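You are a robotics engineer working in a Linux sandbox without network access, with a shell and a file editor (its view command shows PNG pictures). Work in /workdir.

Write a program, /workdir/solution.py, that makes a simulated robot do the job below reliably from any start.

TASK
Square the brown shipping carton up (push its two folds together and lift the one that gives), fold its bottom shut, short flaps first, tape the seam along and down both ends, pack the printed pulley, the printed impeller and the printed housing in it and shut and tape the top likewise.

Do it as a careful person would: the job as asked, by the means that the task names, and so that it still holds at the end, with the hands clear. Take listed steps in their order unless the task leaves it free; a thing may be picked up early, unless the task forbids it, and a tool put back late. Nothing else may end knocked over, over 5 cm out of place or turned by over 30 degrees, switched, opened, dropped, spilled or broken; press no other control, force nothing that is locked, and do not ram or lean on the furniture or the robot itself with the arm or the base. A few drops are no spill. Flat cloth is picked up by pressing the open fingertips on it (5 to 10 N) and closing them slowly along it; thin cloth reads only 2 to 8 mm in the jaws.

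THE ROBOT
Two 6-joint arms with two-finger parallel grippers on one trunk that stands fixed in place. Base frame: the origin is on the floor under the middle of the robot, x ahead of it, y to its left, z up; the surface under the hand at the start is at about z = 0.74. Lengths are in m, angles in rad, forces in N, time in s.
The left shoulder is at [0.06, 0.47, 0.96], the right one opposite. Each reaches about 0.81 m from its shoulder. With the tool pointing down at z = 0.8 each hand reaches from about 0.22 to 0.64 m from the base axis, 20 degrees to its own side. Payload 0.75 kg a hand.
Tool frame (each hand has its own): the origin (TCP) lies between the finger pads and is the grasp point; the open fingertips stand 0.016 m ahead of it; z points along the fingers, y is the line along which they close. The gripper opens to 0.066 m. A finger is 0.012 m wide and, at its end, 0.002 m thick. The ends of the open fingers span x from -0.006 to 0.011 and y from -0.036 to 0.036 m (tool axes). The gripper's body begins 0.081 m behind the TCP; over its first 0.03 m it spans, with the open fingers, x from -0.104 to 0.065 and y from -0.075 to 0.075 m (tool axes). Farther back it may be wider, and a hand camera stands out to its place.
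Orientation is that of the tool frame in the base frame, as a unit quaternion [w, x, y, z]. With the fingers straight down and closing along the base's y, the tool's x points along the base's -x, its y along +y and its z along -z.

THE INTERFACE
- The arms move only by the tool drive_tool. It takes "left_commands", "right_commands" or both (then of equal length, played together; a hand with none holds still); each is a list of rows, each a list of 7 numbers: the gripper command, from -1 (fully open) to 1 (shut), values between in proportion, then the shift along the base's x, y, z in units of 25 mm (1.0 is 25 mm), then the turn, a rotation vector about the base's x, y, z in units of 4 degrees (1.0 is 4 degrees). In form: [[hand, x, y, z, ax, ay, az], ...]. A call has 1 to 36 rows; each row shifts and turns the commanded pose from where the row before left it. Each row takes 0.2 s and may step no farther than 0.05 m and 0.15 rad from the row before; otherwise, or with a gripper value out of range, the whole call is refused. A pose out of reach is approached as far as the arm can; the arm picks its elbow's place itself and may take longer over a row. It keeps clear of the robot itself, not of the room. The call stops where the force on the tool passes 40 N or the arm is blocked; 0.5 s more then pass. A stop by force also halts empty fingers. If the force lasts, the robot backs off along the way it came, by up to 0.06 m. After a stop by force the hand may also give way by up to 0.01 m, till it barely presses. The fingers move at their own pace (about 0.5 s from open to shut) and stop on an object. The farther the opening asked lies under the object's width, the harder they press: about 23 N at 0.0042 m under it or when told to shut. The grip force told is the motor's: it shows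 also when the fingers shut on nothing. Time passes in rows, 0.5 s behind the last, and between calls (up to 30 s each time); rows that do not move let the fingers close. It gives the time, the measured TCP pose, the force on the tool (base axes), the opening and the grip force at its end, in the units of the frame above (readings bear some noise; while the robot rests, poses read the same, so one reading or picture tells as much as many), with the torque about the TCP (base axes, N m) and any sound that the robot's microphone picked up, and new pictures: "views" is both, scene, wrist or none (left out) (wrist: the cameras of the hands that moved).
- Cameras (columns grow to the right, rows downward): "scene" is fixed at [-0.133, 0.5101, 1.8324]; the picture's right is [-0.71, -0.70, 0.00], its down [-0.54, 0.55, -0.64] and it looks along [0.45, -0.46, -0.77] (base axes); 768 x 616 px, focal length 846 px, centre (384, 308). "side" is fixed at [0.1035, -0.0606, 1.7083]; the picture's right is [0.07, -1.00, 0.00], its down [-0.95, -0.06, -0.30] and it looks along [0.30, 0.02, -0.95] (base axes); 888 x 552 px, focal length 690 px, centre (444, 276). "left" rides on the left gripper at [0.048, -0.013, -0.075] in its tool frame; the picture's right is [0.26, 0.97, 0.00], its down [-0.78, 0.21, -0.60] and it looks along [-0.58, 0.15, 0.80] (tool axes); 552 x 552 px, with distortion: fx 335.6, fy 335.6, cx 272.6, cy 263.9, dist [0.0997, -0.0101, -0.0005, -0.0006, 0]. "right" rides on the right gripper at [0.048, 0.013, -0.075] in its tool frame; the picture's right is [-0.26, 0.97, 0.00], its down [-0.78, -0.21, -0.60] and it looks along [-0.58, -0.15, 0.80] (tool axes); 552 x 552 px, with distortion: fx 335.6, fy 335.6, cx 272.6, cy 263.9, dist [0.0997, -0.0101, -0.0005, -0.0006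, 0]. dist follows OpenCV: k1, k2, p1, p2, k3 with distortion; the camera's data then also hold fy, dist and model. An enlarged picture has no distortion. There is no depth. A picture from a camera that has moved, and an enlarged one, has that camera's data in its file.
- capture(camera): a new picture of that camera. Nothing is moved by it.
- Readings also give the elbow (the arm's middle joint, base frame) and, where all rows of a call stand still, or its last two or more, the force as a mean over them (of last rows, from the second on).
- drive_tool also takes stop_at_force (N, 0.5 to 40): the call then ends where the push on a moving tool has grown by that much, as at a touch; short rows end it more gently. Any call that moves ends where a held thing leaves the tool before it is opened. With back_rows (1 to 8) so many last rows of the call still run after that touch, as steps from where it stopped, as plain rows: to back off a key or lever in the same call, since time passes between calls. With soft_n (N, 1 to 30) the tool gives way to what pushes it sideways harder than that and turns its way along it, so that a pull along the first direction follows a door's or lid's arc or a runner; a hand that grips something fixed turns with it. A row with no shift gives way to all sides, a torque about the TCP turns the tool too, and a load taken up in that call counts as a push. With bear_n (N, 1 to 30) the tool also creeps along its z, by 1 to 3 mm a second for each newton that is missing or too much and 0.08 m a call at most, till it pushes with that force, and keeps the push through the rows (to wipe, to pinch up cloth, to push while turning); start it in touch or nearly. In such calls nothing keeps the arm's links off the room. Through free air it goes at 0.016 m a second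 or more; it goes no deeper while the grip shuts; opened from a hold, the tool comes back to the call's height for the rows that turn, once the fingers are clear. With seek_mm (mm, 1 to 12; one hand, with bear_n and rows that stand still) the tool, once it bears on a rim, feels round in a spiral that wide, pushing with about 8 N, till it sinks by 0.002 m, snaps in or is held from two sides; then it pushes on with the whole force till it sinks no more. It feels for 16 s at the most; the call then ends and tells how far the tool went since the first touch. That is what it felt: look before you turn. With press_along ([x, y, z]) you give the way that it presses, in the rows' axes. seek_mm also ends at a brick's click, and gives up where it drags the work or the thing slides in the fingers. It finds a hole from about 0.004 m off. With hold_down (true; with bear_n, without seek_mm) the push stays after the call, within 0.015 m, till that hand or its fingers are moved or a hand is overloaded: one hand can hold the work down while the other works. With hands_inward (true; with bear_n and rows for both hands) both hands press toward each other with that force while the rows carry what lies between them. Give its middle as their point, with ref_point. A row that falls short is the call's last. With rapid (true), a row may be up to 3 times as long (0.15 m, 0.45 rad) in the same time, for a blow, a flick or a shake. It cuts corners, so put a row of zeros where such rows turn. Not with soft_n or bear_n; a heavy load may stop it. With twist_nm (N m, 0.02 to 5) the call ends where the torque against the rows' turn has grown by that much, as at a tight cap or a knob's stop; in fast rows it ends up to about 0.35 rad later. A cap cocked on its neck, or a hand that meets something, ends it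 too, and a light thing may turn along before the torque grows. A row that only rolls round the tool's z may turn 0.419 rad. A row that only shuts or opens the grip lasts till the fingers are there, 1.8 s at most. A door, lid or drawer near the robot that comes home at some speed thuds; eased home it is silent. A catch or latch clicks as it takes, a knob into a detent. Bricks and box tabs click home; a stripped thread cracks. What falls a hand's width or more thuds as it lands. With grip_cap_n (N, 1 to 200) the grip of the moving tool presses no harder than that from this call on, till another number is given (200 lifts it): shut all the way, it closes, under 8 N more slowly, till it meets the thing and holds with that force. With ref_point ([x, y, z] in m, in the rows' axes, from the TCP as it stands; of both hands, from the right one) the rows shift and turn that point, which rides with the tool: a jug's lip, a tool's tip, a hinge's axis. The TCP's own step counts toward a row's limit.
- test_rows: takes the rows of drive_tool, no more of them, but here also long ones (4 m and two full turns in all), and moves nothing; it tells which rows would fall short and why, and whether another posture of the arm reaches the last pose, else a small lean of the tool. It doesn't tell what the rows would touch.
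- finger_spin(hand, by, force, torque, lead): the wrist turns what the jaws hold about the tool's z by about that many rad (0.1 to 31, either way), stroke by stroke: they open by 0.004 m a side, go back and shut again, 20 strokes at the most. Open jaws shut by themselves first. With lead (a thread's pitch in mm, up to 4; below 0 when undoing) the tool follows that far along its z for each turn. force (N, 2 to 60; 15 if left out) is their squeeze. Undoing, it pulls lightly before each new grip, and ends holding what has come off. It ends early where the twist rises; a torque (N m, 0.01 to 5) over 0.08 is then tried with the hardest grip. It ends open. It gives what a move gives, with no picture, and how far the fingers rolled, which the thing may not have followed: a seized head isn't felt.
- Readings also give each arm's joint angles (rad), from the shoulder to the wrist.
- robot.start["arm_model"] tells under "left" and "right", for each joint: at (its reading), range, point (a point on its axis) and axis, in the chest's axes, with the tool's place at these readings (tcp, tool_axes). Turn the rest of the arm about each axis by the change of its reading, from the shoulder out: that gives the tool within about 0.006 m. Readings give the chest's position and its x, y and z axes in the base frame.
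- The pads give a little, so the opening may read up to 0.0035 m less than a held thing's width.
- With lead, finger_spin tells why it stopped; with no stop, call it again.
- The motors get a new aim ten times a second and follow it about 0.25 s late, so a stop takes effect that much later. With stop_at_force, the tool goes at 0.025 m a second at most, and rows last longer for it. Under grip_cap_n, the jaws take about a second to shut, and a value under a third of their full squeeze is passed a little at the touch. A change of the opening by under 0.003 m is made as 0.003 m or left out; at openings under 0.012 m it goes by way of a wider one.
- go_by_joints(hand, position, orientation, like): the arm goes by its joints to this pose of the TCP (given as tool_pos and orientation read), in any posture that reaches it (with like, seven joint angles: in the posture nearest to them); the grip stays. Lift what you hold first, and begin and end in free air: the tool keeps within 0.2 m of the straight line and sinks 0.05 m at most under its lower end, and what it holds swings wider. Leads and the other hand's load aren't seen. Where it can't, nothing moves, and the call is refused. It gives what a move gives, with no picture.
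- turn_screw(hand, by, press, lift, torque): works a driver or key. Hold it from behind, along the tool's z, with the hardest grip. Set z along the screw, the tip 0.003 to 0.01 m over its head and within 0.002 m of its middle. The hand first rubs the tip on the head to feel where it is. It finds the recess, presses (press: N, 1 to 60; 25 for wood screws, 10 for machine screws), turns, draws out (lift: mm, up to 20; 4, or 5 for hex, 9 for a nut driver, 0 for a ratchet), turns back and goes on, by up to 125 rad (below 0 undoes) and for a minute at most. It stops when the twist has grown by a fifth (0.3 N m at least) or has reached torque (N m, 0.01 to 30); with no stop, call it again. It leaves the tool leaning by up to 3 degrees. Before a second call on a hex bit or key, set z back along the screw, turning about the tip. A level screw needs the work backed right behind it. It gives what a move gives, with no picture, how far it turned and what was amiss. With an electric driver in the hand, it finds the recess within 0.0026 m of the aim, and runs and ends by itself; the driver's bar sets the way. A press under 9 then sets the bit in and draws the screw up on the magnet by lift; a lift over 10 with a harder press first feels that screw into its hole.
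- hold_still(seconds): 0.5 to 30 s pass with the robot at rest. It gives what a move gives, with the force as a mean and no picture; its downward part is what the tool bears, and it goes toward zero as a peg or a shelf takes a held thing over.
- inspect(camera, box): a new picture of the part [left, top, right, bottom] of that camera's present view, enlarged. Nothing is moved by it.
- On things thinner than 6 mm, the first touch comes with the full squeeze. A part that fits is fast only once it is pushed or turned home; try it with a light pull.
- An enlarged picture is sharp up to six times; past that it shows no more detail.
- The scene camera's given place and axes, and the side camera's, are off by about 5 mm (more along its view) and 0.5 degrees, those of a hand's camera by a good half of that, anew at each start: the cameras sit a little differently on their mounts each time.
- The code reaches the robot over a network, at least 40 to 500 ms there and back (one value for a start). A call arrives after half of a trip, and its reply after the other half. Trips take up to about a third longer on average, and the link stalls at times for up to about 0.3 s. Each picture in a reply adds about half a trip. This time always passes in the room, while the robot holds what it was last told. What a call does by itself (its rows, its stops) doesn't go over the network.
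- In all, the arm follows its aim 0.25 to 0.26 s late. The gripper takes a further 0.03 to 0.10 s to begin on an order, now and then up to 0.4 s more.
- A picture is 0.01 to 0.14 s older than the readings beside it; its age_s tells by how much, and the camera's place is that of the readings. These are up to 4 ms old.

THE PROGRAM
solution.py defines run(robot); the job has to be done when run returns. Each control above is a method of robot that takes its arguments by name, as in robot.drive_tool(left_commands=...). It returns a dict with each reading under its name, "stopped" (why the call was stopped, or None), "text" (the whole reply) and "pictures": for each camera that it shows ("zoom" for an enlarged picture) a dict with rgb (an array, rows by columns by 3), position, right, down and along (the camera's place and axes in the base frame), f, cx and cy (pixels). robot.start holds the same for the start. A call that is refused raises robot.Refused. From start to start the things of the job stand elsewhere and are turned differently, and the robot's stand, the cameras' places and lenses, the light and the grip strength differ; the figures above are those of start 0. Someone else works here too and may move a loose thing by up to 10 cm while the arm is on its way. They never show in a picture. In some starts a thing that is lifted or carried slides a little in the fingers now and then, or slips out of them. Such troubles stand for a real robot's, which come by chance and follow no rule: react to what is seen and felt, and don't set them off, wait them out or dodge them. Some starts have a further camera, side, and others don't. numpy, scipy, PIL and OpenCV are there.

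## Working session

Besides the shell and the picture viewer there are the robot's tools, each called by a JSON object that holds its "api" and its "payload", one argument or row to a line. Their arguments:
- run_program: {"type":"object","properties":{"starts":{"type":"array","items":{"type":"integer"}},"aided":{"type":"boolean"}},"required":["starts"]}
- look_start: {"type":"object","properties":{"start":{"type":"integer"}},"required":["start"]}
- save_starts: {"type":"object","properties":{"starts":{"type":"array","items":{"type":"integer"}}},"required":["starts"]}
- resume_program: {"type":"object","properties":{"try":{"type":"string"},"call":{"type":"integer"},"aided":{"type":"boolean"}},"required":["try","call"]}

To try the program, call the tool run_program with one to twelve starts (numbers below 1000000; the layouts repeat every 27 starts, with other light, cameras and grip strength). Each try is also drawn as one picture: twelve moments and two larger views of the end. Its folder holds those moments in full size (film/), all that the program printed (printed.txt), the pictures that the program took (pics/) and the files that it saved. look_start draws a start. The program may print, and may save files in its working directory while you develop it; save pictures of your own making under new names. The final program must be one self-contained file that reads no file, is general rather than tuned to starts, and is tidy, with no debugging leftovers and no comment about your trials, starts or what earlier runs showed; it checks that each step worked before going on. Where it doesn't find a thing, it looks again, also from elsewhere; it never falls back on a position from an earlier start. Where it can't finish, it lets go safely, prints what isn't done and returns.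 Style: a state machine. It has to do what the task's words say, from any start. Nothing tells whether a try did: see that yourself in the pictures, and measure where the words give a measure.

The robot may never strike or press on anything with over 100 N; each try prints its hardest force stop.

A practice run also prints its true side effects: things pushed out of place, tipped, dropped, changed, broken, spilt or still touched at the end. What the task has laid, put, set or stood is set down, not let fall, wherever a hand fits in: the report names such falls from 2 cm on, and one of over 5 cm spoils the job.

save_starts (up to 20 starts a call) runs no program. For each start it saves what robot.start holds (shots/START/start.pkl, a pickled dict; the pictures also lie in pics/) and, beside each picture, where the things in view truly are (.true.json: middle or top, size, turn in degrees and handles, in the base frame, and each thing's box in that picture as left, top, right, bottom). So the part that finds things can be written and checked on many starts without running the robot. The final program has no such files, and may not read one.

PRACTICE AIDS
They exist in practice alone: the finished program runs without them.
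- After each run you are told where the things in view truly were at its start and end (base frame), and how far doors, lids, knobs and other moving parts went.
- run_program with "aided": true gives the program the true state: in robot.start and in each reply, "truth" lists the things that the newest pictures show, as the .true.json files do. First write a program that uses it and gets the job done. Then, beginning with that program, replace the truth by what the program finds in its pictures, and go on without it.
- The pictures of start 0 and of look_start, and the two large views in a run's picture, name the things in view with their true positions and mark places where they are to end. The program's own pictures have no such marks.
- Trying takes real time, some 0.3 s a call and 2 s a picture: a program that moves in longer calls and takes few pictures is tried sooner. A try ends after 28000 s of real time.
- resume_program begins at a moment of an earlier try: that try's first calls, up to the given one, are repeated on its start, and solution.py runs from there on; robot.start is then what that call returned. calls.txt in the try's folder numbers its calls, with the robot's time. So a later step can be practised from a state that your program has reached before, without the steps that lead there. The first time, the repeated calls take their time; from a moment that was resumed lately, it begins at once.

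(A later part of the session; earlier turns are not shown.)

```bash
cd /workdir; sed -n 470,900p src/70_job.py
```

```text
        if start == 2:
            arms.press({"left": -way * 9 - EZ * 14, "right": way * squeeze - EZ * 8})
            if arms.miss("left")[2] > 0.003:
                raise Trouble("the left fingertips ride up on the fold")
            fold(2, 14, squeeze, 2)
        fold(max(start, 14), max(start, 35), 9)
        if abs((arms.miss("right") - arms.miss("left")) @ way) > 0.02:
            raise Trouble("the right fold did not come up")
        self.expected = carton.but(place=foot + way * LONG / 2, square=85)
        for first, last, force in ((max(start, 35), 80, 6), (80, 96, 7), (96, 112, 7), (112, 135, 8), (135, 110, 4), (110, 84, 1)):
            fold(first, last, force)
        arms.press(NO_PUSH)
        arms.move(tools(82, 0.03, 0.03), step=0.015)
        arms.shift({hand: EZ * 0.1 + way * 0.03 * SIDE[hand] for hand in HANDS})

    def roll(self):
        """Takes the carton between both hands and rolls it until the end to be shut is up, and sets it in place."""
        arms, carton = self.arms, self.carton
        up = carton.pose.R[:, 2] * self.end
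        normals = {wall: carton.pose.R @ carton.wall(wall)[2] for wall in WALLS}
        wall = max(WALLS, key=lambda wall: normals[wall][1])
        left, half = unit(level(normals[wall])), (WIDE if wall in LONG_WALLS else LONG) / 2 + CARD
        if left[1] < 0.75:
            raise Trouble("no wall of the carton faces the hands")
        over = up[2] < -0.5
        angle = -math.pi if over else math.copysign(math.pi / 2, -up[0]) * (carton.rest != self.end)
        start = placed(*carton.pose.p[:2], bearing(left) - math.pi / 2, carton.pose.p[2] + (-0.015 if over else 0.005))
        high = placed(self.middle, 0, 0, TABLE + 0.185)
        rolled = [Pose(high.p, turn(EY * t)) for t in stations(0, angle, 0.5)]
        motion = rolled[-1] @ start.inverse()
        motion += self.stance(carton.moved(motion))[1] - level(high.p)
        turned = carton.moved(motion)
        end = motion @ start + (turned.pose.p - motion @ carton.pose.p) - EZ * 0.002

        def tools(frame, gap=0.0, dip=10):
            dip *= abs(frame.R[2, 2])
            return {hand: tip_at(frame @ (EY * SIDE[hand] * (half + gap)),
                                 axes(slanted(-SIDE[hand] * frame.R[:, 1], dip), x=frame.R[:, 2] * (1 if over else -1)))
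                    for hand in HANDS}

        arms.swing(tools(start + EZ * 0.13, 0.05))
        arms.move(tools(start, 0.025))
        self.confirm_carton()
        arms.move(tools(start), step=0.008)
        arms.press({hand: -left * 9 * SIDE[hand] for hand in HANDS})
        self.expected = turned
        arms.move(tools(start + EZ * 0.05, dip=4), step=0.02)
        arms.move(tools(high, dip=0), step=0.02, push={hand: -EY * 9 * SIDE[hand] for hand in HANDS})
        arms.follow({hand: [tools(frame, dip=0)[hand] for frame in rolled] for hand in HANDS}, twist=0.1)
        arms.move(tools(end + EZ * 0.025), step=0.02)
        arms.move(tools(end), step=0.008)
        arms.press(NO_PUSH)
        arms.move(tools(end, 0.03), step=0.015)
        arms.move(tools(end + EZ * 0.14, 0.06, 20))

    def stance(self, carton):
        """The walls that have to face the hands for the next step, and the carton's place for it."""
        if self.end == TOP and len(self.packed) < len(PARTS):
            return LONG_WALLS, vec(self.middle, 0.07, 0)
        if min(carton.upper(SHORT_WALLS)) < 78:
            return SHORT_WALLS, vec(self.middle, 0, 0)
        return LONG_WALLS, vec(0.39 if self.end == TOP else np.clip(self.edge + 0.08, 0.365, 0.38), -0.045, 0)

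    def misfit(self):
        """The turn and the shift that would bring the carton into that stance."""
        walls, place = self.stance(self.carton)
        angle = wrap((math.pi / 2 if walls == SHORT_WALLS else 0) - self.carton.yaw, math.pi)
        return angle, place - level(self.carton.pose.p)

    def stands_amiss(self):
        angle, shift = self.misfit()
        return abs(angle) > 0.14 or abs(shift[0]) > 0.018 or abs(shift[1]) > (0.035 if self.stance(self.carton)[1][1] >= 0 else 0.02)

    def turn(self):
        """Takes the carton by an open flap and slides it round."""
        arms, carton = self.arms, self.carton
        least, shift = self.misfit()
        heights, options = self.heights("carton"), []
        walls = [wall for wall in WALLS if abs(carton.flaps[wall, carton.rest]) < 70]
        angles = [least, least - math.copysign(math.pi, least)] if abs(least) > 1.2 else [least]
        for wall, angle, hand, tilt, flip in itertools.product(walls, angles, HANDS, (0, -0.5, 0.5), (1, -1)):
            root, out = carton.hinge(wall)
            flap = carton.flaps[wall, carton.rest]
            along, normal = flap_axes(out, flap)
            grip = Pose(root + along * 0.06, axes(turn(normal * tilt) @ -along, y=normal * flip))
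            upright = np.cross(out, EZ) * rad(max(-15 - flap, 0))  # a spread flap is raised on the way
            path = [grip.about(root, upright * min(4 * t, 1)).about(carton.pose.p, EZ * angle * t) + shift * t
                    for t in np.linspace(0, 1, 13)]
            path = [path[0] - path[0].R[:, 2] * 0.06, *path, path[-1] - path[-1].R[:, 2] * 0.06]
            if (margin := ease(hand, path)) > 0.02:
                room = min(clearance(heights, pose @ HAND_BODY) for pose in path[1::4])
                options.append((min(margin, 0.3) + 10 * min(room, 0.04) - abs(flap) / 300 - 0.1 * abs(tilt), hand, angle, path))
        if not options:
            raise Trouble("no flap is within reach")
        _, hand, angle, path = max(options, key=lambda option: option[0])
        self.alone(hand, above(hand, path[0], 0.04))
        self.confirm_carton()
        arms.grip[hand] = opening(0.04)
        arms.move({hand: path[0]})
        arms.move({hand: path[1]}, step=0.02)
        arms.set_grip({hand: SHUT})
        self.expected = carton.but(place=carton.pose.p + shift, yaw=carton.yaw + angle)
        arms.follow({hand: path[1:-1]}, step=0.02, twist=0.09)
        arms.set_grip({hand: OPEN})
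        arms.move({hand: path[-1]}, step=0.025)

    # ---- the flaps

    def flaps(self, walls):
        """For each hand the flap on its side: the middle of its crease, its wall's outward normal and its angle."""
        return {hand: (*self.carton.hinge(wall), self.carton.flaps[wall, self.carton.rest])
                for hand, wall in self.carton.facing(walls).items()}

    def reach(self, steps, gap, rise, grips):
        """Brings the fingers in from a gap away; steps(gap) gives a pose and a push for each hand."""
        def tools(gap):
            return {hand: pose for hand, (pose, _) in steps(gap).items()}

        arms, hover = self.arms, {hand: pose + EZ * rise for hand, pose in tools(gap).items()}
        arms.swing({hand: above(hand, pose, 0.11 - rise) for hand, pose in hover.items()})
        self.confirm_carton()
        arms.move(hover)
        arms.grip.update(grips)
        arms.move(tools(0.013))
        arms.settle(HANDS)
        arms.move(tools(0), step=0.006)

    def bend(self, steps, first, last):
        """Leads the hands through flap angles; steps(angle) gives a pose and a push for each hand."""
        rows = [steps(angle) for angle in stations(first, last, 5)]
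        self.arms.follow({hand: [row[hand][0] for row in rows] for hand in HANDS},
                         pushes={hand: [row[hand][1] for row in rows] for hand in HANDS})
        if max(norm(self.arms.miss(hand)) for hand in HANDS) > 0.025:
            raise Trouble("a flap does not follow the fingers")

    def fold_short(self):
        """Folds both short flaps far into the carton with one finger each, so that they spring back to level."""
        def touch(hand, angle, gap, torque):
            root, out, _ = flaps[hand]
            lever, (along, normal) = np.interp(angle, [50, 90, 150], [0.062, 0.05, 0.046]), flap_axes(out, angle)
            R = axes(slanted(-out, np.interp(angle, [0, 60, 120, 155], [55, 69, 69, 80])), x=-np.cross(out, EZ) * SIDE[hand])
            pose = tip_at(root + along * lever + normal * (CARD / 2 + gap), R, (0, -0.034 * np.sign(R[:, 1] @ out), 0))
            return pose, -normal * torque / lever * np.interp(angle, [0, 50], [0.5, 1])

        def folding(angle, gap=0.0):
            return {hand: touch(hand, max(angle, flaps[hand][2]), gap, 0.33) for hand in HANDS}

        flaps = self.flaps(SHORT_WALLS)
        first = min(angle for *_, angle in flaps.values())
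        self.reach(lambda gap: folding(first, gap), 0.05, 0.04, {hand: OPEN for hand in HANDS})
        self.expected = self.carton.but(flaps={(wall, self.carton.rest): 90 for wall in SHORT_WALLS})
        self.bend(folding, first, 100)
        self.bend(folding, 100, 153)
        self.bend(lambda angle: {hand: touch(hand, angle, 0, 0) for hand in HANDS}, 148, 75)
        self.arms.shift({hand: EZ * 0.1 + EY * 0.04 * SIDE[hand] for hand in HANDS})

    def spread(self):
        """Bends the long flaps outward, so that a hand fits between them."""
        def touch(hand, angle, gap, torque):
            root, out, _ = flaps[hand]
            along, normal = flap_axes(out, angle)
            R = axes(slanted(-out, np.interp(-angle, [0, 90], [86, 65])), x=-np.cross(out, EZ) * SIDE[hand])
            pose = tip_at(root + along * 0.058 - normal * (CARD / 2 + gap), R, (0, -0.033 * np.sign(R[:, 1] @ out), 0))
            return pose, normal * torque / 0.058 * np.interp(-angle, [0, 50], [0.5, 1])

        def spreading(angle, gap=0.0):
            return {hand: touch(hand, min(angle, flaps[hand][2]), gap, 0.33) for hand in HANDS}

        flaps = self.flaps(LONG_WALLS)
        first = max(angle for *_, angle in flaps.values())
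        self.reach(lambda gap: spreading(first, gap), 0.013, 0.06, {hand: OPEN for hand in HANDS})
        self.expected = self.carton.but(flaps={(wall, TOP): -47 for wall in LONG_WALLS})
        self.bend(spreading, first, -90)
        self.bend(lambda angle: {hand: touch(hand, angle, 0.004, 0) for hand in HANDS}, -88, -40)
        self.arms.shift({hand: EZ * 0.1 for hand in HANDS})

    def fold_long(self):
        """Folds the right flap shut while the left hand backs the wall, then the left flap while the right hand sits
        astride the rim. The left hand's fingers end astride the seam, where they hold both flaps."""
        def touch(hand, angle, gap=0.0):
            root, out, rest = flaps[hand]
            ahead, (along, normal) = np.cross(out, EZ) * SIDE[hand], flap_axes(out, angle)
            if hand == "right":
                R = axes(slanted(-out, np.interp(angle, [-47, 0, 60, 90], [10, 45, 57, 50])), x=-ahead)
                lever, aside, corner = 0.051, 0.015, (0, 0.034, 0)
            else:
                first, last = axes(slanted(-out, 50 + min(angle, 0)), x=-ahead), leaning(turn(-EZ * rad(10)) @ ahead, 55)
                R = Pose(root, first).toward(Pose(root, last), np.interp(angle, [10, 80], [0, 1])).R
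                lever, aside = 0.058, -np.interp(angle, [10, 40], [0.02, 0.03])
                corner = (np.interp(angle, [10, 40], [0, 0.006]), 0.019, 0)
            pose = tip_at(root + along * lever + ahead * aside + normal * (CARD / 2 + gap), R, corner)
            return pose, -normal * np.interp(angle - min(rest, 30), [0, 55], [0.09, 0.39]) / lever

        def right_flap(angle, gap=0.0):
            (root, out, rest), (pose, push) = flaps["left"], touch("right", angle, gap)
            wall = root + np.cross(out, EZ) * 0.015 - EZ * 0.012 + out * (CARD / 2 + 1.6 * gap)
            return {"right": (pose, push), "left": (tip_at(wall, touch("left", min(rest, -20))[0].R), -level(push))}

        def left_flap(angle):
            pose, push = touch("left", angle)
            return {"left": (pose, push), "right": (touch("right", 90)[0], -0.7 * level(push) - EZ * 10)}

        arms, carton, flaps = self.arms, self.carton, self.flaps(LONG_WALLS)
        self.reach(lambda gap: right_flap(flaps["right"][2], gap), 0.05, 0.03, {"left": SHUT, "right": OPEN})
        self.bend(right_flap, flaps["right"][2], 90)
        arms.press({"left": np.zeros(3), "right": -EZ * 10})
        arms.shift({"left": flaps["left"][1] * 0.05})
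        for gap, grip in ((0.05, SHUT), (0.013, opening(0.036)), (0, opening(0.036))):
            arms.grip["left"] = grip
            arms.move({"left": touch("left", flaps["left"][2], gap)[0]}, step=0.008 + gap / 2)
        self.bend(left_flap, flaps["left"][2], 90)
        arms.press({"left": -EZ * 16, "right": np.zeros(3)})
        arms.shift({"right": vec(0, -0.08, 0.06)})
        arms.grip["right"] = OPEN
        arms.swing({"right": peering("right", carton.pose.p, 90, 40, 0.45)})
        shut = carton.but(square=90, flaps={(wall, carton.rest): 90 for wall in WALLS})
        seen = fit_carton(self.pictures(["right"]), shut, LONG_WALLS)[1]
        self.carton = self.expected = seen
        if min(seen.upper(LONG_WALLS)) < SHUT_ANGLE:
            raise Trouble("the long flaps are not held shut")
        return "take_gun"

    # ---- the tape

    @staticmethod
    def gun_arc(gun, shares):
        """The hand lifts the handle and tips forward while the roller stays on the table: the gun swings in the fingers."""
        grip = gun @ gun_hold(90, -0.048, 0.025)
        return [grip.about(grip.p, gun.R @ -EY * rad(16 * t)) + gun.R @ vec(1 - math.cos(0.6 * t), 0, math.sin(0.6 * t)) * 0.2
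                for t in shares]

    def within_wrist(self, gun):
        """The gun's pose, turned about the grip just so far that the wrist can follow."""
        for angle in sorted(range(-16, 17), key=abs):
            turned = gun.about(gun @ gun_hold(90).p, EZ * rad(angle))
            path = self.gun_arc(turned, (0, 0.5, 1))
            if ease("right", [path[0] + EZ * 0.07, *path, path[-1] + EZ * 0.05]) > 0.06:
                return turned
        raise Trouble("the tape gun is out of reach")

    def grip_gun(self):
        """Looks for the gun, and shuts the fingers on its handle with the hand's camera toward the roll."""
        arms = self.arms
        for choice in range(4):
            views = self.peer("right", self.gun.p, choice) if choice < 3 else self.sweep(["right"])
            found = find_gun(views, around(self.gun.p, 0.18) if choice < 2 else WORKTOP)
            if found is None:
                continue
            self.gun, gun = found, self.within_wrist(found)
            grip, = self.gun_arc(gun, [0])
            arms.descend({"right": grip + EZ * 0.07}, 0.06)
            if handle_is_at(self.pictures(["right"]), found):
                break
            arms.rise(["right"], 0.06)
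        else:
            raise Trouble("the tape gun is not seen")
        arms.grip["right"] = opening(0.05)
        arms.move({"right": grip + EZ * 0.04})
        arms.settle(["right"])
        arms.move({"right": grip}, step=0.015)
        self.held["right"] = "gun"
        arms.set_grip({"right": SHUT})
        self.check_hold("right")
        return gun

    def lift_gun(self):
        arms, gun = self.arms, self.grip_gun()
        arms.load["right"], self.hold = (GUN_WEIGHT, SEATED.inverse() @ GUN_MIDDLE), SEATED
        arms.follow({"right": self.gun_arc(gun, np.linspace(0.2, 1, 5))}, step=0.016, grip_cap_n=11)
        arms.shift({"right": EZ * 0.05}, step=0.02, rest=3, grip_cap_n=200)
        self.check_hold("right")

    def see_hold(self):
        """Measures how the gun sits in the hand."""
        arms = self.arms
        self.check_hold("right")
        seen = fit_hold(self.pictures(()), arms.pose("right"))
        self.hold = SEATED if norm(seen.inverse() @ ROLLER - SEATED.inverse() @ ROLLER) < 0.016 else seen
        arms.load["right"] = GUN_WEIGHT, self.hold.inverse() @ GUN_MIDDLE
        arms.contact["right"] = self.hold.inverse() @ ROLLER

    def gun_tool(self, along, up, lean, push=(0, 0, 0), aside=0.0):
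        """The hand's pose for the roller so far along the seam and above it, while the roller pushes with that force.

        The gun leans toward the robot by so many degrees, or by more where the arm is too short.
        """
        for extra in range(0, 21, 2):
            R = turn(-EY * rad(lean + extra)) @ np.column_stack([-EZ, EX, -EY])
            torque = np.cross(R @ (ROLLER - self.hold.p), push) + np.cross(R @ (GUN_MIDDLE - self.hold.p), EZ * GUN_WEIGHT)
            twist = (torque[1] - np.clip(torque[1], -GRIP_FIRM, GRIP_FIRM)) / GRIP_STIFFNESS
            gun = Pose(vec(along, aside, up) + self.drift - R @ ROLLER, R)
            pose = self.seam @ gun @ self.hold @ Pose(np.zeros(3), turn(EZ * twist))
            if ease("right", [pose]) > -0.02:
                return pose
        raise Trouble("the seam is out of reach")

    def take_gun(self):
        arms = self.arms
        left_at = self.gun
        self.lift_gun()
        if self.gun.apart(left_at)[0] > 0.02:  # someone has given it a new place
            self.home = self.gun
        top = self.carton.pose.p[2] + CREASE["front"] + CARD / 2
        self.seam, self.drift = placed(*self.carton.pose.p[:2], wrap(self.carton.yaw, math.pi), top), np.zeros(3)
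        arms.swing({"right": GUN_ALOFT})
        arms.swing({"right": self.gun_tool(0.09, 0.03, 17, aside=-0.22)})
        self.see_hold()
        arms.follow({"right": [self.gun_tool(0.135, 0.025, 26, aside=aside) for aside in (-0.12, 0)] +
                     [self.gun_tool(AT_WALL + 0.018, -0.02, 22)]})
        return "tape_far_wall"

    def lead_roller(self, points, step=0.012):
        """Leads the roller through points (along, up, lean, push along, push up), and counts the rips of the tape.

        The left hand pushes against it, and tells how the carton moves. Where the roller bears down, its aim follows
        the carton's give; where it does not push, its aim is put right.
        """
        arms, pushes = self.arms, [vec(point[3], 0, point[4]) for point in points]
        holding, down = arms.pose("left").p, arms.push["left"] * EZ
        arms.follow({"right": [self.gun_tool(*point[:3], push) for point, push in zip(points, pushes)], "left": [arms.goal("left")]},
                    pushes={"right": [self.seam.R @ push for push in pushes],
                            "left": [down - 0.6 * self.seam.R @ level(push) for push in pushes]}, step=step, twist=0.08)
        self.check_hold("right")
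        self.seam += level(arms.pose("left").p - holding)
        off = (arms.pose("right") @ arms.contact["right"] - arms.goal("right") @ arms.contact["right"]) @ self.seam.R
        free = np.abs(pushes[-1]) < 2
        self.drift = np.clip(np.where(free, 0.4 * self.drift - 0.6 * off, (self.drift + 0.6 * off) * EZ), -0.015, 0.015)
        return arms.heard("rip")

    def tape_wall(self, side, strokes, lengths):
        """Rolls over an end wall in the strokes (first and last height and lean) that strokes(reach) gives, until the
        last of them has drawn so many lengths of tape."""
        wall, clear = side * AT_WALL, side * (AT_WALL + 0.012)
        for push, reach, aside in ((3.7, 0, 0.01), (4.3, 0.007, -0.02), (4.3, 0.007, 0.01), (5.5, 0.012, 0)):
            for first, last in strokes(reach):
                points = np.linspace(first, last, len(stations(first[0], last[0], 0.008)))
                self.lead_roller([(clear, *first, 0, 0)])
                rips = sum(self.lead_roller([(wall, *point, -push * side, 0)], 0.007) for point in points)
                self.lead_roller([(wall, *last, 0, 0), (clear, *last, 0, 0)])
            if rips >= lengths:
                return
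            if not rips:
                self.seam += self.seam.R @ EY * aside
        raise Trouble("the tape does not take on the end wall")

    def tape_far_wall(self):
        self.tape_wall(1, lambda reach: [((-0.037 - reach, 9), (0.001 + reach, 15))], 3)
        self.lead_roller([(AT_WALL + 0.01, 0.026, 24, 0, 0)])
        return "tape_seam"

    def tape_seam(self):
        """Rolls toward the robot; once the first length holds the flaps, the left hand moves over to the rim."""
        self.lead_roller([(0.099, 0.026, 18, 0, 0)])
        rips = self.lead_roller([(0.098, ROLLER_RADIUS, 16, 0, -force) for force in (0, 7)], 0.007)
        for along in np.linspace(0.098, -0.098, 16):
            if self.drift[2] < -0.01:
                raise Trouble("the roller has left the top of the carton")
            if 0.04 < along < 0.05:
                self.hold_rim()
            rips += self.lead_roller([(along, ROLLER_RADIUS, np.interp(along, [0.06, 0.1], [8, 16]), -1.5, -7)])
        if rips < 7:
            raise Trouble("the tape does not take on the seam")
        self.lead_roller([(-0.098, ROLLER_RADIUS, 10, 0, 0)])
        self.drift = np.zeros(3)
        self.lead_roller([(-0.103, 0.024, 10, 0, 0), (-AT_WALL - 0.018, 0.022, 30, 0, 0)])
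        return "tape_near_wall"

    def hold_rim(self):
        arms = self.arms
        rim = self.seam @ tip_at(vec(0, 0.062, 0.001), leaning(-EY, 45), (0.006, 0, 0))
        arms.press({"left": np.zeros(3)})
        arms.shift({"left": vec(-0.01, 0.02, 0.03)})
        arms.grip["left"] = OPEN
        arms.move({"left": rim + vec(0, 0.01, 0.025)})
        arms.move({"left": rim}, step=0.012)
        arms.bear_down({"left": 20})

    def tape_near_wall(self):
        """At this lean the gun hangs lower and more to the right than the joints tell."""
        self.seam += self.seam.R @ EY * 0.007
        self.tape_wall(-1, lambda reach: [((-0.02, NEAR_LEAN), (-0.002 + reach, NEAR_LEAN)),
                                          ((-0.016, NEAR_LEAN), (-0.036 - reach, NEAR_LEAN))], 2)
        return "cut"

    def cut(self):
        """Tilts the gun until its teeth part the tape."""
        arms = self.arms
        for lean, push in zip(range(48, 19, -4), np.linspace(3, 6, 8)):
            teeth = (TEETH - ROLLER) @ vec(math.sin(rad(lean)), math.cos(rad(lean)), 0)
            self.lead_roller([(-AT_WALL - max(teeth - ROLLER_RADIUS, 0), -0.036, lean, push, 0)])
            if arms.heard("snap"):
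                break
        else:
            raise Trouble("the tape does not part")
        self.expected = self.carton.but(taped=self.taped + (self.end,))
        arms.press({"right": np.zeros(3)})
        arms.shift({"right": self.seam.R @ vec(-0.02, 0, 0.01)}, step=0.01)
        arms.shift({"right": EZ * 0.09}, step=0.025)
        arms.press({"left": np.zeros(3)})
        arms.shift({"left": vec(0, 0.04, 0.08)})
        self.withdraw(["left"])
        arms.shift({"right": vec(0.08, -0.15, 0)})
        return "return_gun"

    def return_gun(self):
        """Lays the gun back where it lay: roller first, then the handle swings down."""
        arms = self.arms
        if "right" not in self.held:
            self.lift_gun()
        self.check_hold("right")
        home = self.within_wrist(self.home)
        path = self.gun_arc(home, np.linspace(0.96, 0, 6))
        if arms.goal("right").p[1] > -0.33:
            arms.swing({"right": GUN_ALOFT})
        arms.descend({"right": path[0] + EZ * 0.015}, 0.075, step=0.02)
        arms.load["right"] = 1.5, np.zeros(3)
        arms.follow({"right": path}, step=0.012)
        arms.load["right"], arms.contact["right"] = (0.0, np.zeros(3)), EZ * TIP
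        self.release("right", 0.05)
        arms.rise(["right"], 0.12)
        self.gun = find_gun(self.peer("right", home.p), around(home.p, 0.15)) or home


def run(robot):
    Job(robot).run()
```

```bash
cd /workdir; cat dev/km3.py dev/cm.py dev/cal.py
```

```text
exec(open('/workdir/dev/km2.py').read().rsplit('if __name__',1)[0])
def true_pose(X,h,q):
    z=vec(*(X.get(('zero',h,j),0) for j in range(6))); P=forward(h,q+z)
    return P.about(SHOULDER[h],vec(*(X.get(('tilt0',h,k),0) for k in range(3))))+vec(*(X.get(('shift0',h,k),0) for k in range(3)))
def cam(X,h,told,q=None):
    P=told if q is None else true_pose(X,h,q)@forward(h,q).inverse()@told; e=vec(*(X.get(('cam',h,k),0) for k in range(6))); return P@Pose(e[:3],turn(e[3:]))
def keyset(P,base):
    ks=[k for k in P[2] if k[0] in('cam','gauge','zero')]
    if base: ks+=[k for k in P[2] if k[0]=='shift0' or k[0]=='tilt0' and k[2]<2]
    for k in ks:
        if k[0]=='shift0': P[2][k]=P[2][k][0],.0025
        if k[0]=='tilt0': P[2][k]=P[2][k][0],.007
    return ks
def errors(X,T,V,work):
    cams=[(h,forward(h,q)@Pose(*[v for v in V if v['name']==h][0]['mount']),q) for h in HANDS for q in [inverse(h,lookouts(h,vec(.39,0,.82),[vec(0,0,1.8)])[0])]]+[(v['name'],Pose(*v['told']),None) for v in V[-2:]]
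    out={}
    for name,(h,q,c) in work.items():
        x=true_pose(T,h,q)@c; o=vec(*np.clip(x,(.3,-.5,.76),(.5,.4,.85))); A=np.zeros((3,3)); b=np.zeros(3)
        for n,told,qq in cams:
            t,e=cam(T,n,told,qq),cam(X,n,told,qq); d=unit(e.R@(t.inverse()@o)); M=(np.eye(3)-np.outer(d,d))/norm(o-t.p); A+=M; b+=M@e.p
        shift=np.linalg.solve(A[:2,:2],b[:2]-A[:2,2]*o[2])-o[:2]
        out[name]=(x+np.r_[shift,0]-true_pose(X,h,q)@c)*1e3
    return out
L=pickle.load(open(rundir('067_start157')+'/log.pkl','rb')); RL=SEATED.inverse()@ROLLER
def at(n,h,c=EZ*TIP): return h,[l for l in L if l['n']<=n][-1]['aim'][h],c
WORK=dict(sqL=at(172,'left'),sqR=at(172,'right'),longL=at(256,'left'),longR=at(250,'right'),gun=at(278,'right'),far=at(290,'right',RL),seam=at(318,'right',RL),near=at(338,'right',RL),pick=at(413,'left'))
if __name__=='__main__':
  print(*WORK)
  for s in('136','141','142','159'):
    P=problem('068_start'+s); T=solve(P,keyset(P,1))[1]; print(s,'T',*[(h[0],[round(T[k]*1e3,1) for k in T if k[1]==h and k[0] in('shift0','tilt0')]) for h in HANDS])
    pickle.dump(linearise('067_start'+s),open('/tmp/lin_067_start%s.pkl'%s,'wb')) if not os.path.exists('/tmp/lin_067_start%s.pkl'%s) else 0
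    Lq=pickle.load(open('/tmp/lin_067_start%s.pkl'%s,'rb'))
    for v in Lq['V']: v['lead']={h:np.zeros(6) for h in HANDS}
    pickle.dump(Lq,open('/tmp/lin_067_start%s.pkl'%s,'wb')); Q=problem('067_start'+s)
    old=dict(zip([('zero',h,j) for h in HANDS for j in range(6)]+[('cam',n,k) for n in Lq['names'] for k in range(6)],Lq['v0']))
    for nm,X in(('old',old),('nobase',solve(Q,keyset(Q,0))[1]),('base',solve(Q,keyset(Q,1))[1])): print('  %-6s'%nm,*[e.round().astype(int) for e in errors(X,T,Lq['V'],WORK).values()])
exec(open('/workdir/dev/lib.py').read())
def grav(hand,q):
    def work(q):
        tool,elbow,wrist=links(hand,q); return 6*(tool@vec(0,0,-.11))[2]+4*wrist[2]+8*elbow[2]
    w=work(q); return vec(*((work(q+s)-w)/1e-5 for s in np.eye(6)*1e-5))
def fitmodel(run,kind,verbose=False):
    V,ties,v0,names=pickle.load(open('/tmp/ties_%s.pkl'%run,'rb'))
    owner=np.concatenate([np.full(len(t[1]),t[k]) for k in(0,2) for t in ties]); px=np.concatenate([t[k] for k in(1,3) for t in ties])
    N={i:(px[owner==i]-V[i]['centre'])/V[i]['focal'] for i in set(owner)}
    T=[grav(v['name'],v['joints'][v['name']]) if v['name'] in HANDS else None for v in V]
    prev={h:None for h in HANDS}; D=[]
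    for v in V:
        h=v['name']
        if h in HANDS: D.append(np.zeros(6) if prev[h] is None else np.sign(v['joints'][h]-prev[h])); prev[h]=v['joints'][h]
        else: D.append(None)
    S={}
    for h in HANDS:
        S['z',h]=vec(.02,.01,.01,.05,.04,.05); S['m',h]=vec(*[.003]*3,*[.005]*3)
        if 'flex' in kind: S['f',h]=vec(1e-4,.002,.004,.02,.02,1e-4)
        if 'play' in kind: S['b',h]=vec(1e-5,1e-5,1e-5,.005,.005,1e-5)
        if 'dir' in kind: S['d',h]=np.ones(6)*.004
        if 'scale' in kind: S['s',h]=np.ones(6)*.005
        if 'base' in kind: S['B',h]=vec(*[.003]*3,*[.005]*3)
    for n in('scene','side'): S['m',n]=vec(*[.006]*3,*[.009]*3)
    if 'lens' in kind:
        for n in names: S['l',n]=vec(.01,.005,.005,.01)
    if 'table' in kind: S['t']=vec(.004,.003,.003)
    if 'free' in kind:
        for i in range(len(V)): S['v',i]=vec(*[.003]*3,*[.006]*3)
    sp=np.concatenate(list(S.values())); cut=np.cumsum([len(s) for s in S.values()])[:-1]
    def poses(x):
        P=dict(zip(S,np.split(x,cut))); out=[]
        for i,v in enumerate(V):
            h=v['name']; base=Pose(*v['told'])
            if h in HANDS:
                q=v['joints'][h]; q=q+P['z',h]+P.get(('f',h),0)*T[i]+P.get(('b',h),0)*np.tanh(T[i]/.05)+P.get(('d',h),0)*D[i]+P.get(('s',h),0)*(q-np.radians([30,0,100,0,80,0]))
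                base=forward(h,q)@Pose(*v['mount'])
                if ('B',h) in P: base=base.about(SHOULDER[h],P['B',h][3:])+P['B',h][:3]
            for k in(('m',h),('v',i)):
                if k in P: base=base@Pose(P[k][:3],turn(P[k][3:]))
            out.append(base)
        return P,out
    def res(x):
        P,C=poses(x); pts=np.zeros((len(owner),2)); t=P.get('t',np.zeros(3))
        for i,n in N.items():
            l=P.get(('l',V[i]['name']))
            if l is not None: n=n*(1+l[0]+l[3]*(n**2).sum(1,keepdims=True))+l[1:3]
            d=np.column_stack([n,np.ones(len(n))])@C[i].R.T; nr=vec(t[1],t[2],1)
            pts[owner==i]=C[i].p[:2]+d[:,:2]*(((vec(.45,0,TABLE+t[0])-C[i].p)@nr)/(d@nr))[:,None]
        a,b=np.split(pts,2); return np.concatenate([(a-b).ravel()/SIG,x/sp])
    x=np.zeros(len(sp)); f=least_squares(res,x,x_scale=sp,max_nfev=8); f=least_squares(res,f.x,x_scale=sp,loss='soft_l1',max_nfev=12)
    P,C=poses(f.x); return np.median(np.abs(f.fun[:-len(sp)]))*SIG*1e3,P,C,V
SIG=.001
RUNS=os.environ.get('RUNS','068_start136 068_start141 068_start142 068_start159').split()
if __name__=='__main__':
  for kind in sys.argv[1:]:
    print('%-22s'%kind,*['%.2f'%fitmodel(r,kind)[0] for r in RUNS[:6]],flush=True)
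exec(open('/workdir/dev/lib.py').read())
def pic(f):
    p=json.load(open(f)); p['rgb']=np.array(Image.open(glob.glob(f[:-5]+'.[pj][np]g')[0]).convert('RGB')); return p
def calviews(run,attempt=0):
    d=rundir(run); L=[l for l in pickle.load(open(d+'/log.pkl','rb'))]; J=loadck(sorted(glob.glob(d+'/ck_*survey.pkl'))[0]); A=J.arms; A.zero={h:np.zeros(6) for h in HANDS}
    fs=[f for f in sorted(glob.glob(d+'/pics/*[tfed].json')) if not os.path.basename(f).startswith('000') and 'true' not in f]
    views=[]; k=0; got=[]
    for f in fs:
        name=f[:-5].split('_')[-1]; p=pic(f)
        if name in HANDS:
            def off(l): A.reading=l['r']; return norm(A.told_pose(name)@vec(.048,-.013*SIDE[name],-.075)-p['position'])
            A.reading=min((l for l in L if l['state']=='calibrate'),key=off)['r']
        views.append(View(name,p,A))
        if name=='side':
            if k==attempt: return views,J
            views=[]; k+=1
if __name__=='__main__':
  for run in sys.argv[1:]:
    for attempt in range(2 if loadck(sorted(glob.glob(rundir(run)+'/ck_*survey.pkl'))[0]).visits['calibrate',0]>1 else 1):
        views,J=calviews(run,attempt); c=Calibration(views); out=[]
        for reach,stride in ((48,24),(24,24),(8,22),(4,22)):
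            m,e=c.refine(reach,stride); out.append('%s %.2f'%(list(m.values()),e*1e3))
        print(run,attempt,len(views),' | '.join(out)); print('    ',*[np.degrees(c.zero[h]).round(1) for h in HANDS],*[(c.errors[n]*[1e3,1e3,1e3,57,57,57]).round(1) for n in('scene','side')])
```

```bash
cd /workdir; cat dev/ed.py dev/lib.py dev/ev.py dev/mk.sh dev/x.py; cat dev/s.sh; sed -n 1,172p dev/j.py
```

```text
G,A,K,C,S,R,J=['/workdir/src/%s.py'%x for x in('10_geo','20_arms','30_cams','40_carton','50_sight','60_ground','70_job')]
def sub(f,a,b,n=1):
    s=open(f).read(); assert s.count(a)>=1,('missing',f,a); assert n==0 or s.count(a)==n,(f,a,s.count(a)); open(f,'w').write(s.replace(a,b))
def span(f,a,b,new):
    s=open(f).read(); i=s.index(a); j=s.index(b,i) if b else len(s); open(f,'w').write(s[:i]+new+s[j:])
import pickle,sys,glob,json,os
for f in sorted(glob.glob('/workdir/src/*.py')): exec(open(f).read())
from PIL import Image
np.set_printoptions(precision=3,suppress=True,linewidth=190)
exec(open('/workdir/dev/j.py').read().split("for _n,_r in")[0])
def load(f): return thaw(pickle.load(open(f,'rb')))
def loadck(f): n,name,J=pickle.load(open(f,'rb')); return thaw(J)
def rundir(r):
    return sorted(glob.glob('/workdir/runs/%s*'%r))[-1]
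def crop(v,at,r,size,lines=(),img=None):
    c=v.pixel(at); R=r*v.focal[0]/norm(at-v.pose.p); k=size/2/R; M=np.array([[k,0,size/2-k*c[0]],[0,k,size/2-k*c[1]]])
    im=cv2.warpAffine(v.rgb if img is None else img,M,(size,size))
    for ls,col in lines:
        for q in ls:
            px=v.pixel(q)
            if px.min()>-5000: cv2.polylines(im,[((px*k+M[:,2])*8).round().astype(np.int32)],True,col,1,cv2.LINE_AA,3)
    return im
def whole(v,size,lines=()):
    k=size/max(v.size); im=np.zeros((size,size,3),np.uint8); a=cv2.resize(v.rgb,None,fx=k,fy=k,interpolation=cv2.INTER_AREA); im[:a.shape[0],:a.shape[1]]=a[:size,:size]
    for ls,col in lines:
        for q in ls:
            px=v.pixel(q)
            if px.min()>-5000: cv2.polylines(im,[(px*k*8).round().astype(np.int32)],True,col,1,cv2.LINE_AA,3)
    return im
def sheet(rows,out='/tmp/o.png'):
    w=max(len(r) for r in rows); Image.fromarray(np.vstack([np.hstack(r+[np.zeros_like(r[0])]*(w-len(r))) for r in rows])).save(out)
def rings(solids): return [s[k:k+20] for s in solids if len(s)==40 for k in(0,20)]+[s[list(i)] for s in solids if len(s)==8 for i in((0,2,6,4),(1,3,7,5))]
MAG,CYAN=(255,0,255),(0,255,255)
def picview(run,n,ck=None):
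    """the View taken by call n of a run"""
    d=rundir(run); J=loadck([f for f in sorted(glob.glob(d+'/ck_*.pkl')) if int(os.path.basename(f)[3:6])<=n][-1]); A=J.arms
    A.reading=[l for l in pickle.load(open(d+'/log.pkl','rb')) if l['n']<n][-1]['r']
    caps=[int(l.split()[0]) for l in open(d+'/calls.txt') if 'capture' in l]; f=sorted(glob.glob(d+'/pics/*[ted].json'))[caps.index(n)-len(caps)]; p=json.load(open(f)); p['rgb']=np.array(Image.open(glob.glob(f[:-5]+'.[pj][np]g')[0]).convert('RGB'))
    return View(f[:-5].split('_')[-1],p,A,J.edge).correct(A.zero,J.errors)
"""ev.py kind runglob... : refit dumped carton views"""
exec(open('/workdir/dev/lib.py').read())
import time
kind=sys.argv[1]; fn=dict(find=find_carton,fit=lambda *a:fit_carton(*a)[1],follow=follow_carton,flat=find_flat_carton)[kind]
def prep(f):
    d=load(f); ck=loadck(sorted(glob.glob(os.path.dirname(f)+'/ck_*.pkl'))[-1])
    for v in d['views']:
        if not hasattr(v,'robot'):
            v.edge=ck.ground.edge; v.robot=[s for h in HANDS for s in arm_solids(h,v.joints[h]+ck.arms.zero[h],.066)]
    for a in d['args']:
        for c in (a if isinstance(a,list) else [a]):
            if isinstance(c,Carton) and not hasattr(c,'taped'): c.taped=()
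    return d
if __name__=='__main__':
  E=[]
  for g in sys.argv[2:]:
    for f in sorted(glob.glob('/workdir/runs/%s*/c%s_*.pkl'%(g,kind))):
        d=prep(f); T=d['true']
        if T is None: continue
        C=fn(d['views'],*d['args']); e=[cdiff(c,T)*1e3 if c else 99 for c in(d['result'],C)]; E.append(e)
        if max(e)>14: print(f[14:],'was %.0f now %.0f'%tuple(e),cs(C),'|',cs(T),flush=True)
  print(len(E),np.median(E,0),np.mean(np.array(E)>20,0))
#!/bin/bash
# usage: dev/mk.sh [-r checkpoint.pkl] files...
cd /workdir; R=""
if [ "$1" = "-r" ]; then R=$2; shift 2; fi
cat "$@" > solution.py
if [ -n "$R" ]; then python - "$R" >> solution.py <<'P'
import sys,zlib,base64
print("\nRESUME=%r"%base64.b64encode(zlib.compress(open(sys.argv[1],'rb').read())).decode())
P
fi
python -m py_compile solution.py
FIX=False; MAXT=5
def STOP(J,name):
    return name!='choose' and J.visits[name,len(J.taped)]>5
#!/bin/bash
# s.sh run : one-line state sequence plus troubles and misseen things
for d in /workdir/runs/$1*; do echo "== $(basename $d)"; python3 - $d/log.txt <<'P'
import sys,re
out=[]
for l in open(sys.argv[1]):
    l=re.sub(r'\s+',' ',l.replace('array','')).strip().replace(', ',',')
    if l.startswith('>'): a=l[1:].split(); out.append(a[0].replace('tape_','')+a[1])
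    elif re.match(r'(find|fit|flat|follow|pulley|impeller|housing|gun|hold) #',l):
        if 'MISSEEN' in l and not re.search(r'err \[ ?-?\d+\. ?-?\d+\.\]',l) or re.search(r'err .*\d\d\.',l) and 'MISSEEN' in l or ' None ' in l.split('|')[0] and 'true None' not in l: out.append('\n  !'+l[:130]+'\n')
    elif l.startswith(('tape_','cut')) and ':' not in l: pass
    else: out.append('\n  *'+l[:110]+'\n')
print(' '.join(out).replace('\n \n','\n'))
P
done


# ---- dev harness
import pickle,time,os,base64,zlib,traceback,sys
np.set_printoptions(precision=3,suppress=True,linewidth=190)
ROLL=True; TR={}; LOG=[]; RESUME=None; FIX=True; STOP=None; MAXT=6; DUMP=True; VERB=(); TRACE=(); TRACE_ROWS=4; TRACE_CAM='side'
TRACE_IF=lambda J: any(norm(p)>.1 for p in J.arms.push.values())
class Proxy:
    def __init__(s,robot,n=0): s._r=robot; s.n=n; s.start=robot.start; s.Refused=robot.Refused; s.job=None
    def __getattr__(s,k):
        f=getattr(s._r,k)
        def g(**a):
            s.n+=1; r=f(**a); J=s.job
            for t in r.get('truth') or (): t['call']=s.n; TR[t['name'].replace('brown shipping ','').replace('printed ','')]=t
            if k!='capture' and J is not None:
                A=J.arms; A.reading=r
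                LOG.append(dict(n=s.n,state=J.state,line=[f.lineno for f in traceback.extract_stack() if f.name not in('g','run','play','follow','move','<module>','wrapped')][-3:],aim=dict(A.aim),zero=dict(A.zero),push=dict(A.push),r={x:y for x,y in r.items() if x not in('pictures','truth')}))
                if J.state in VERB: show(J,'   ')
                if J.state in TRACE and k=='drive_tool' and TRACE_IF(J):
                    n=s.n; s.capture(camera=TRACE_CAM); T=truth_carton(s.n,J.true); J.true=T or J.true
                    print('  #%d'%n,*['%s%s m%s P%s'%(h[0],((A.pose(h)@A.contact[h])*1e3).round().astype(int),((A.pose(h)@A.contact[h]-A.goal(h)@A.contact[h])*1e3).round().astype(int),A.push[h].round().astype(int)) for h in HANDS],cs(T),gs(s.n),r.get('heard') or '')
            return r
        return g
def freeze(o):
    if isinstance(o,Proxy): return {'__cls__':'Proxy'}
    if isinstance(o,Counter): return {'__cls__':'Counter','v':dict(o)}
    if isinstance(o,dict): return {k:freeze(v) for k,v in o.items() if k not in('pictures','truth') and not callable(v)}
    if isinstance(o,(list,tuple)): return type(o)(freeze(v) for v in o)
    if type(o).__name__=='View': return {'__cls__':'View','name':o.name,'png':cv2.imencode('.png',o.rgb)[1],'focal':o.focal,'centre':o.centre,'size':o.size,'pose':freeze(o.pose),'joints':o.joints,'layers':{},'edge':o.edge,'robot':o.robot}
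    if type(o).__name__ in globals() and hasattr(o,'__dict__'): return {'__cls__':type(o).__name__,**freeze(o.__dict__)}
    return o
def thaw(o,robot=None):
    if isinstance(o,dict):
        if o.get('__cls__')=='Proxy': return robot
        if o.get('__cls__')=='Counter': return Counter(o['v'])
        if '__cls__' in o:
            c=globals()[o['__cls__']]; x=c.__new__(c); x.__dict__.update({k:thaw(v,robot) for k,v in o.items() if k!='__cls__'})
            if c is View: x.rgb=cv2.imdecode(x.png,1)
            return x
        return {k:thaw(v,robot) for k,v in o.items()}
    if isinstance(o,(list,tuple)): return type(o)(thaw(v,robot) for v in o)
    return o
def show(J,tag='',hands=HANDS):
    a=J.arms
    print(tag,'#%d'%J.robot.n,*['%s p%s miss%s g%.0f'%(h[0],np.round(a.pose(h).p*1e3).astype(int),np.round(a.miss(h)*1e3).astype(int),a.gap(h)*1e3) for h in hands],a.reading['stopped'] or '',a.reading.get('heard') or '')
def truth_carton(since,old=None,TR=TR):
    C=Carton(TOP,(0,0),0,old.square if old else 90,old.flaps if old else None); C.pose=Pose(np.zeros(3),np.eye(3)); pts={}
    for k,t in TR.items():
        w=k.split()
        if w[0]!='carton' or t['call']<since or 'centre' not in t: continue
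        if len(w)==1: pts[0]=t['centre']
        elif w[1] not in WALLS: continue
        elif w[2]=='wall': pts[3*WALLS.index(w[1])]=t['centre']; C.square=180-t['now'] if w[1]=='back' else t['now']
        else: pts[3*WALLS.index(w[1])+(1 if w[2]=='top' else 2)]=t['centre']; C.flaps[w[1],TOP if w[2]=='top' else BOTTOM]=t['now']
    if len(pts)<3: return None
    Q=C.panels(); a=np.array([Q[k].mean(0) for k in pts]); b=np.array([pts[k] for k in pts])
    if np.linalg.svd(a-a.mean(0))[1][1]<.01: return None
    R=Rotation.align_vectors(b-b.mean(0),a-a.mean(0))[0].as_matrix(); C.pose=Pose(b.mean(0)-R@a.mean(0),R)
    D=C.moved(Pose(np.zeros(3),np.eye(3))); D.tilt=deg(D.pose.apart(C.pose)[1]); D.lift=C.pose.p[2]-D.pose.p[2]
    return D
def cs(C):
    if C is None: return 'None'
    return '%s(%.0f,%.0f) y%.0f sq%.0f'%({1:'TOP',-1:'BOT'}.get(C.rest,C.rest),*(C.pose.p[:2]*1e3),deg(C.yaw),C.square)+('' if C.rest in WALLS else ' f%s'%[round(x) for x in C.upper(WALLS)])+(' TILT%.0f'%C.tilt if getattr(C,'tilt',0)>3 else '')
def gs(n):
    t=TR.get('blue tape gun')
    if not t or t['call']<n or not 45<t['tilt']<135: return ''
    h=np.array(t['handles'][0]); d=t['centre']-h; l=math.atan2(d[0],-d[2])-rad(11.25); u=vec(math.sin(l),0,-math.cos(l)); v=vec(math.cos(l),0,math.sin(l))
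    p=(h+.235*u-.0325*v+EY*d[1]*2.5)*1e3
    return 'GUN l%.0f t%d y%d [%.0f %.0f %.0f] g%.1f'%(deg(l),t['tilt'],t['yaw'],p[0],p[1],t['foot_top_z'][0]*1e3,spy.job.arms.gap('right')*1e3)
def cdiff(a,b):
    """Largest distance of a panel corner to the nearest true one."""
    A,B=a.panels().reshape(-1,3),b.panels().reshape(-1,3); return np.linalg.norm(A[:,None]-B,axis=-1).min(1).max()
def dump(J,kind,**d):
    if DUMP: pickle.dump(freeze(dict(state=J.state,views=J.seen,TR=dict(TR),n=J.robot.n,since=J.since,hands={h:J.arms.pose(h) for h in HANDS},**d)),open('%s_%03d.pkl'%(kind,J.robot.n),'wb'))
def tpart(J,name):
    t=TR.get(name); return t and t['call']>=J.since and t
def spy(name,report):
    f=globals()[name]
    def g(views,*a,**k):
        if spy.depth: return f(views,*a,**k)
        spy.depth+=1; t=time.process_time()
        try: r=f(views,*a,**k)
        finally: spy.depth-=1
        spy.job.seen=views; spy.job.cpu+=time.process_time()-t
        return report(spy.job,r,*a,**k)
    globals()[name]=g
spy.depth=0
def r_carton(kind):
    def rep(J,r,*a,**k):
        C=r[1] if isinstance(r,tuple) else r; T=truth_carton(J.since,J.true); J.true=T or J.true
        d=cdiff(C,T) if C and T else 0; bad=T is not None and (C is None or d>.025)
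        if kind!='follow' or bad or d>.012: print('    %s #%d'%(kind,J.robot.n),cs(C),'| true',cs(T),'d%.0f'%(d*1e3),'MISSEEN' if bad else '')
        dump(J,'c'+kind,args=a,result=C,true=T)
        if bad and FIX: return (0,T) if isinstance(r,tuple) else T
        return r
    return rep
def r_part(J,r,name,*a):
    t=tpart(J,name); d=r and t and (r[0].p[:2]-t['centre'][:2])*1e3; y=r and t and name=='housing' and deg(wrap(bearing(r[0].R[:,0])-rad(t['yaw']),math.pi))
    bad=bool(t and (r is None or norm(d)>10 or abs(y)>10 or r[1]!=(name!='housing')))
    if J.state!='choose' or bad: print('    %s #%d'%(name,J.robot.n),r and (r[0].p[:2]*1e3).round(),'err',None if d is None or d is False else np.round(d),y and round(y),t and t['tilt'] or '',('MISSEEN',t['centre']) if bad else '')
    if J.state!='choose': dump(J,'p'+name,args=a,result=r)
    return r
def r_gun(J,r,*a):
    t=tpart(J,'blue tape gun'); print('    gun #%d'%J.robot.n,r and ((r.p[:2]*1e3).round(),round(deg(bearing(r.R[:,0])),1)),'| true',t and (t['centre'],t['yaw'],t['tilt'])); dump(J,'gun',args=a,result=r)
    return r
def r_hold(J,r,*a):
    print('    hold #%d dip %.1f'%(J.robot.n,deg(math.asin(-r.R[2,2]))),(r.p*1e3).round(1)); dump(J,'hold',args=a,result=r); return r
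for _n,_r in dict(find_carton=r_carton('find'),find_flat_carton=r_carton('flat'),follow_carton=r_carton('follow'),fit_carton=r_carton('fit'),find_part=r_part,find_gun=r_gun,fit_hold=r_hold).items(): spy(_n,_r)
def look_tape(J):
    J.withdraw(); J.pictures(); C=truth_carton(J.since,J.true) or J.carton; A=J.arms; rows=[]
    yaw=wrap(C.yaw,math.pi); S=placed(*C.pose.p[:2],yaw,C.pose.p[2]+.053)
    for side in (1,-1):
        t=S@vec(side*.1135,0,-.035); best=[]
        for h,az,dip,d in itertools.product(HANDS,(-50,-25,0,25,50),(30,45,60),(.18,.24)):
            P=peering(h,t,90+90*side+az,dip,d)
            if ease(h,[P])>.05 and clearance(J.heights(),P@HAND_BODY)>.02: best.append((math.cos(rad(az))*math.cos(rad(dip)),h,P))
        if not best: continue
        _,h,P=max(best,key=lambda b:b[0]); A.swing({h:P},rest=2); v=J.pictures([h],False)[0]; J.withdraw([h])
        y,z=np.meshgrid(np.linspace(-.08,.08,480)*side,np.linspace(.01,-.11,360)); im=v.sample(v.rgb,S@np.stack([0*y+side*.1135,y,z],-1))
        im=np.clip(im*(140/max(im[60:300].mean(),10)),0,255).astype(np.uint8)
        for k in range(0,11): im[30+30*k,:12+12*(k%5==0)]=255
        rows.append(im)
    v=J.pictures(())[-1]; x,y=np.meshgrid(np.linspace(-.13,.13,480),np.linspace(.0975,-.0975,360)); rows.append(v.sample(v.rgb,S@np.stack([x,y,0*x],-1)))
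    cv2.imwrite('tape_%d.png'%J.robot.n,np.hstack(rows)[...,::-1])
def roller_true(J):
    r=J.robot; n=r.n+1; r.capture(camera=J.fixed[-1]); T=truth_carton(n,J.true) or J.true; J.true=T; t=TR.get('blue tape gun')
    if not t or t['call']<n or T is None: return None
    h=np.array(t['handles'][0]); d=t['centre']-h; l=math.atan2(d[0],-d[2])-rad(11.25); u=vec(math.sin(l),0,-math.cos(l)); v=vec(math.cos(l),0,math.sin(l))
    p=h+.235*u-.0325*v+EY*d[1]*2.5; p[2]=t['foot_top_z'][0]+.012
    return np.round(placed(*T.pose.p[:2],wrap(T.yaw,math.pi),T.pose.p[2]+.053).inverse()@p*1e3).astype(int),round(deg(l))
class Halt(BaseException): pass
STATES='calibrate survey choose clear lay square_up roll turn fold_short spread pack fold_long take_gun tape_far_wall tape_seam tape_near_wall cut return_gun finish'.split()
def run(robot):
    global print
    import builtins; real=builtins.print; out=open('log.txt','w')
    def print(*a,**k): k['file']=out; real(*a,**k); out.flush()
    robot=Proxy(robot); first='calibrate'; J=Job(robot); J.true=None; J.since=0; J.cpu=0; J.state=None
    if RESUME:
        robot.n,first,old=pickle.loads(zlib.decompress(base64.b64decode(RESUME))); old=thaw(old,robot); J.arms.__dict__.update(old.__dict__.pop('arms').__dict__); J.__dict__.update(old.__dict__); J.visits['trouble']=0; J.edge=J.edge or J.ground.edge
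    robot.job=spy.job=J; J.seen=None
    def play(*a,f=J.arms.play,**k):
        global ROWS
        ROWS=TRACE_ROWS if J.state in TRACE and (k.get('push') or TRACE_IF(J)) else 36
        return f(*a,**k)
    J.arms.play=play
    def pictures(*a,f=J.pictures):
        if J.state!='survey': J.since=robot.n+1
        return f(*a)
    J.pictures=pictures
    marks=[]
    def lead(points,*a,f=J.lead_roller,**k):
        r=f(points,*a,**k); p=points[-1]; on=abs(p[3])+abs(p[4])>2; H=str(J.arms.reading.get('heard'))
        if on:
            t=roller_true(J) if ROLL and (not marks or len(marks)%3==0) else None
            marks.append(('%.0f'%(p[0 if J.state=='tape_seam' else 2 if J.state=='cut' else 1]*(1 if J.state=='cut' else 1e3))+'(%d,%d,%d l%d)'%(*t[0],t[1]) if t else '.')+'r'*('rip' in H)+'S'*('snap' in H))
        if marks and (not on or 'snap' in H): print('      ',J.state,' '.join(marks)); marks.clear()
        return r
    J.lead_roller=lead
    for name in STATES:
        def wrapped(f=getattr(J,name),name=name):
            J.state=name; J.seen=None
            if name!='calibrate':
                J.visits[name,len(J.taped)]-=1; pickle.dump((robot.n,name,freeze(J)),open('ck_%03d_%s.pkl'%(robot.n,name),'wb')); J.visits[name,len(J.taped)]+=1
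            if name!='choose': print('>%s #%d t=%.0f'%(name,robot.n,J.arms.reading['clock']))
            if STOP and STOP(J,name) or J.visits['trouble']>=MAXT: raise Halt()
            return f()
        setattr(J,name,wrapped)
    try: J.run(first)
    except Halt: print('HALT')
    except Exception: traceback.print_exc(file=out); real('CRASH')
    print('END #%d t=%.0f cpu=%.0f mem=%d'%(robot.n,J.arms.reading['clock'],J.cpu,__import__('resource').getrusage(0).ru_maxrss/1e3))
    pickle.dump(LOG,open('log.pkl','wb')); real('END',J.state,'#%d t=%.0f troubles'%(robot.n,J.arms.reading['clock']),J.visits['trouble'])
```

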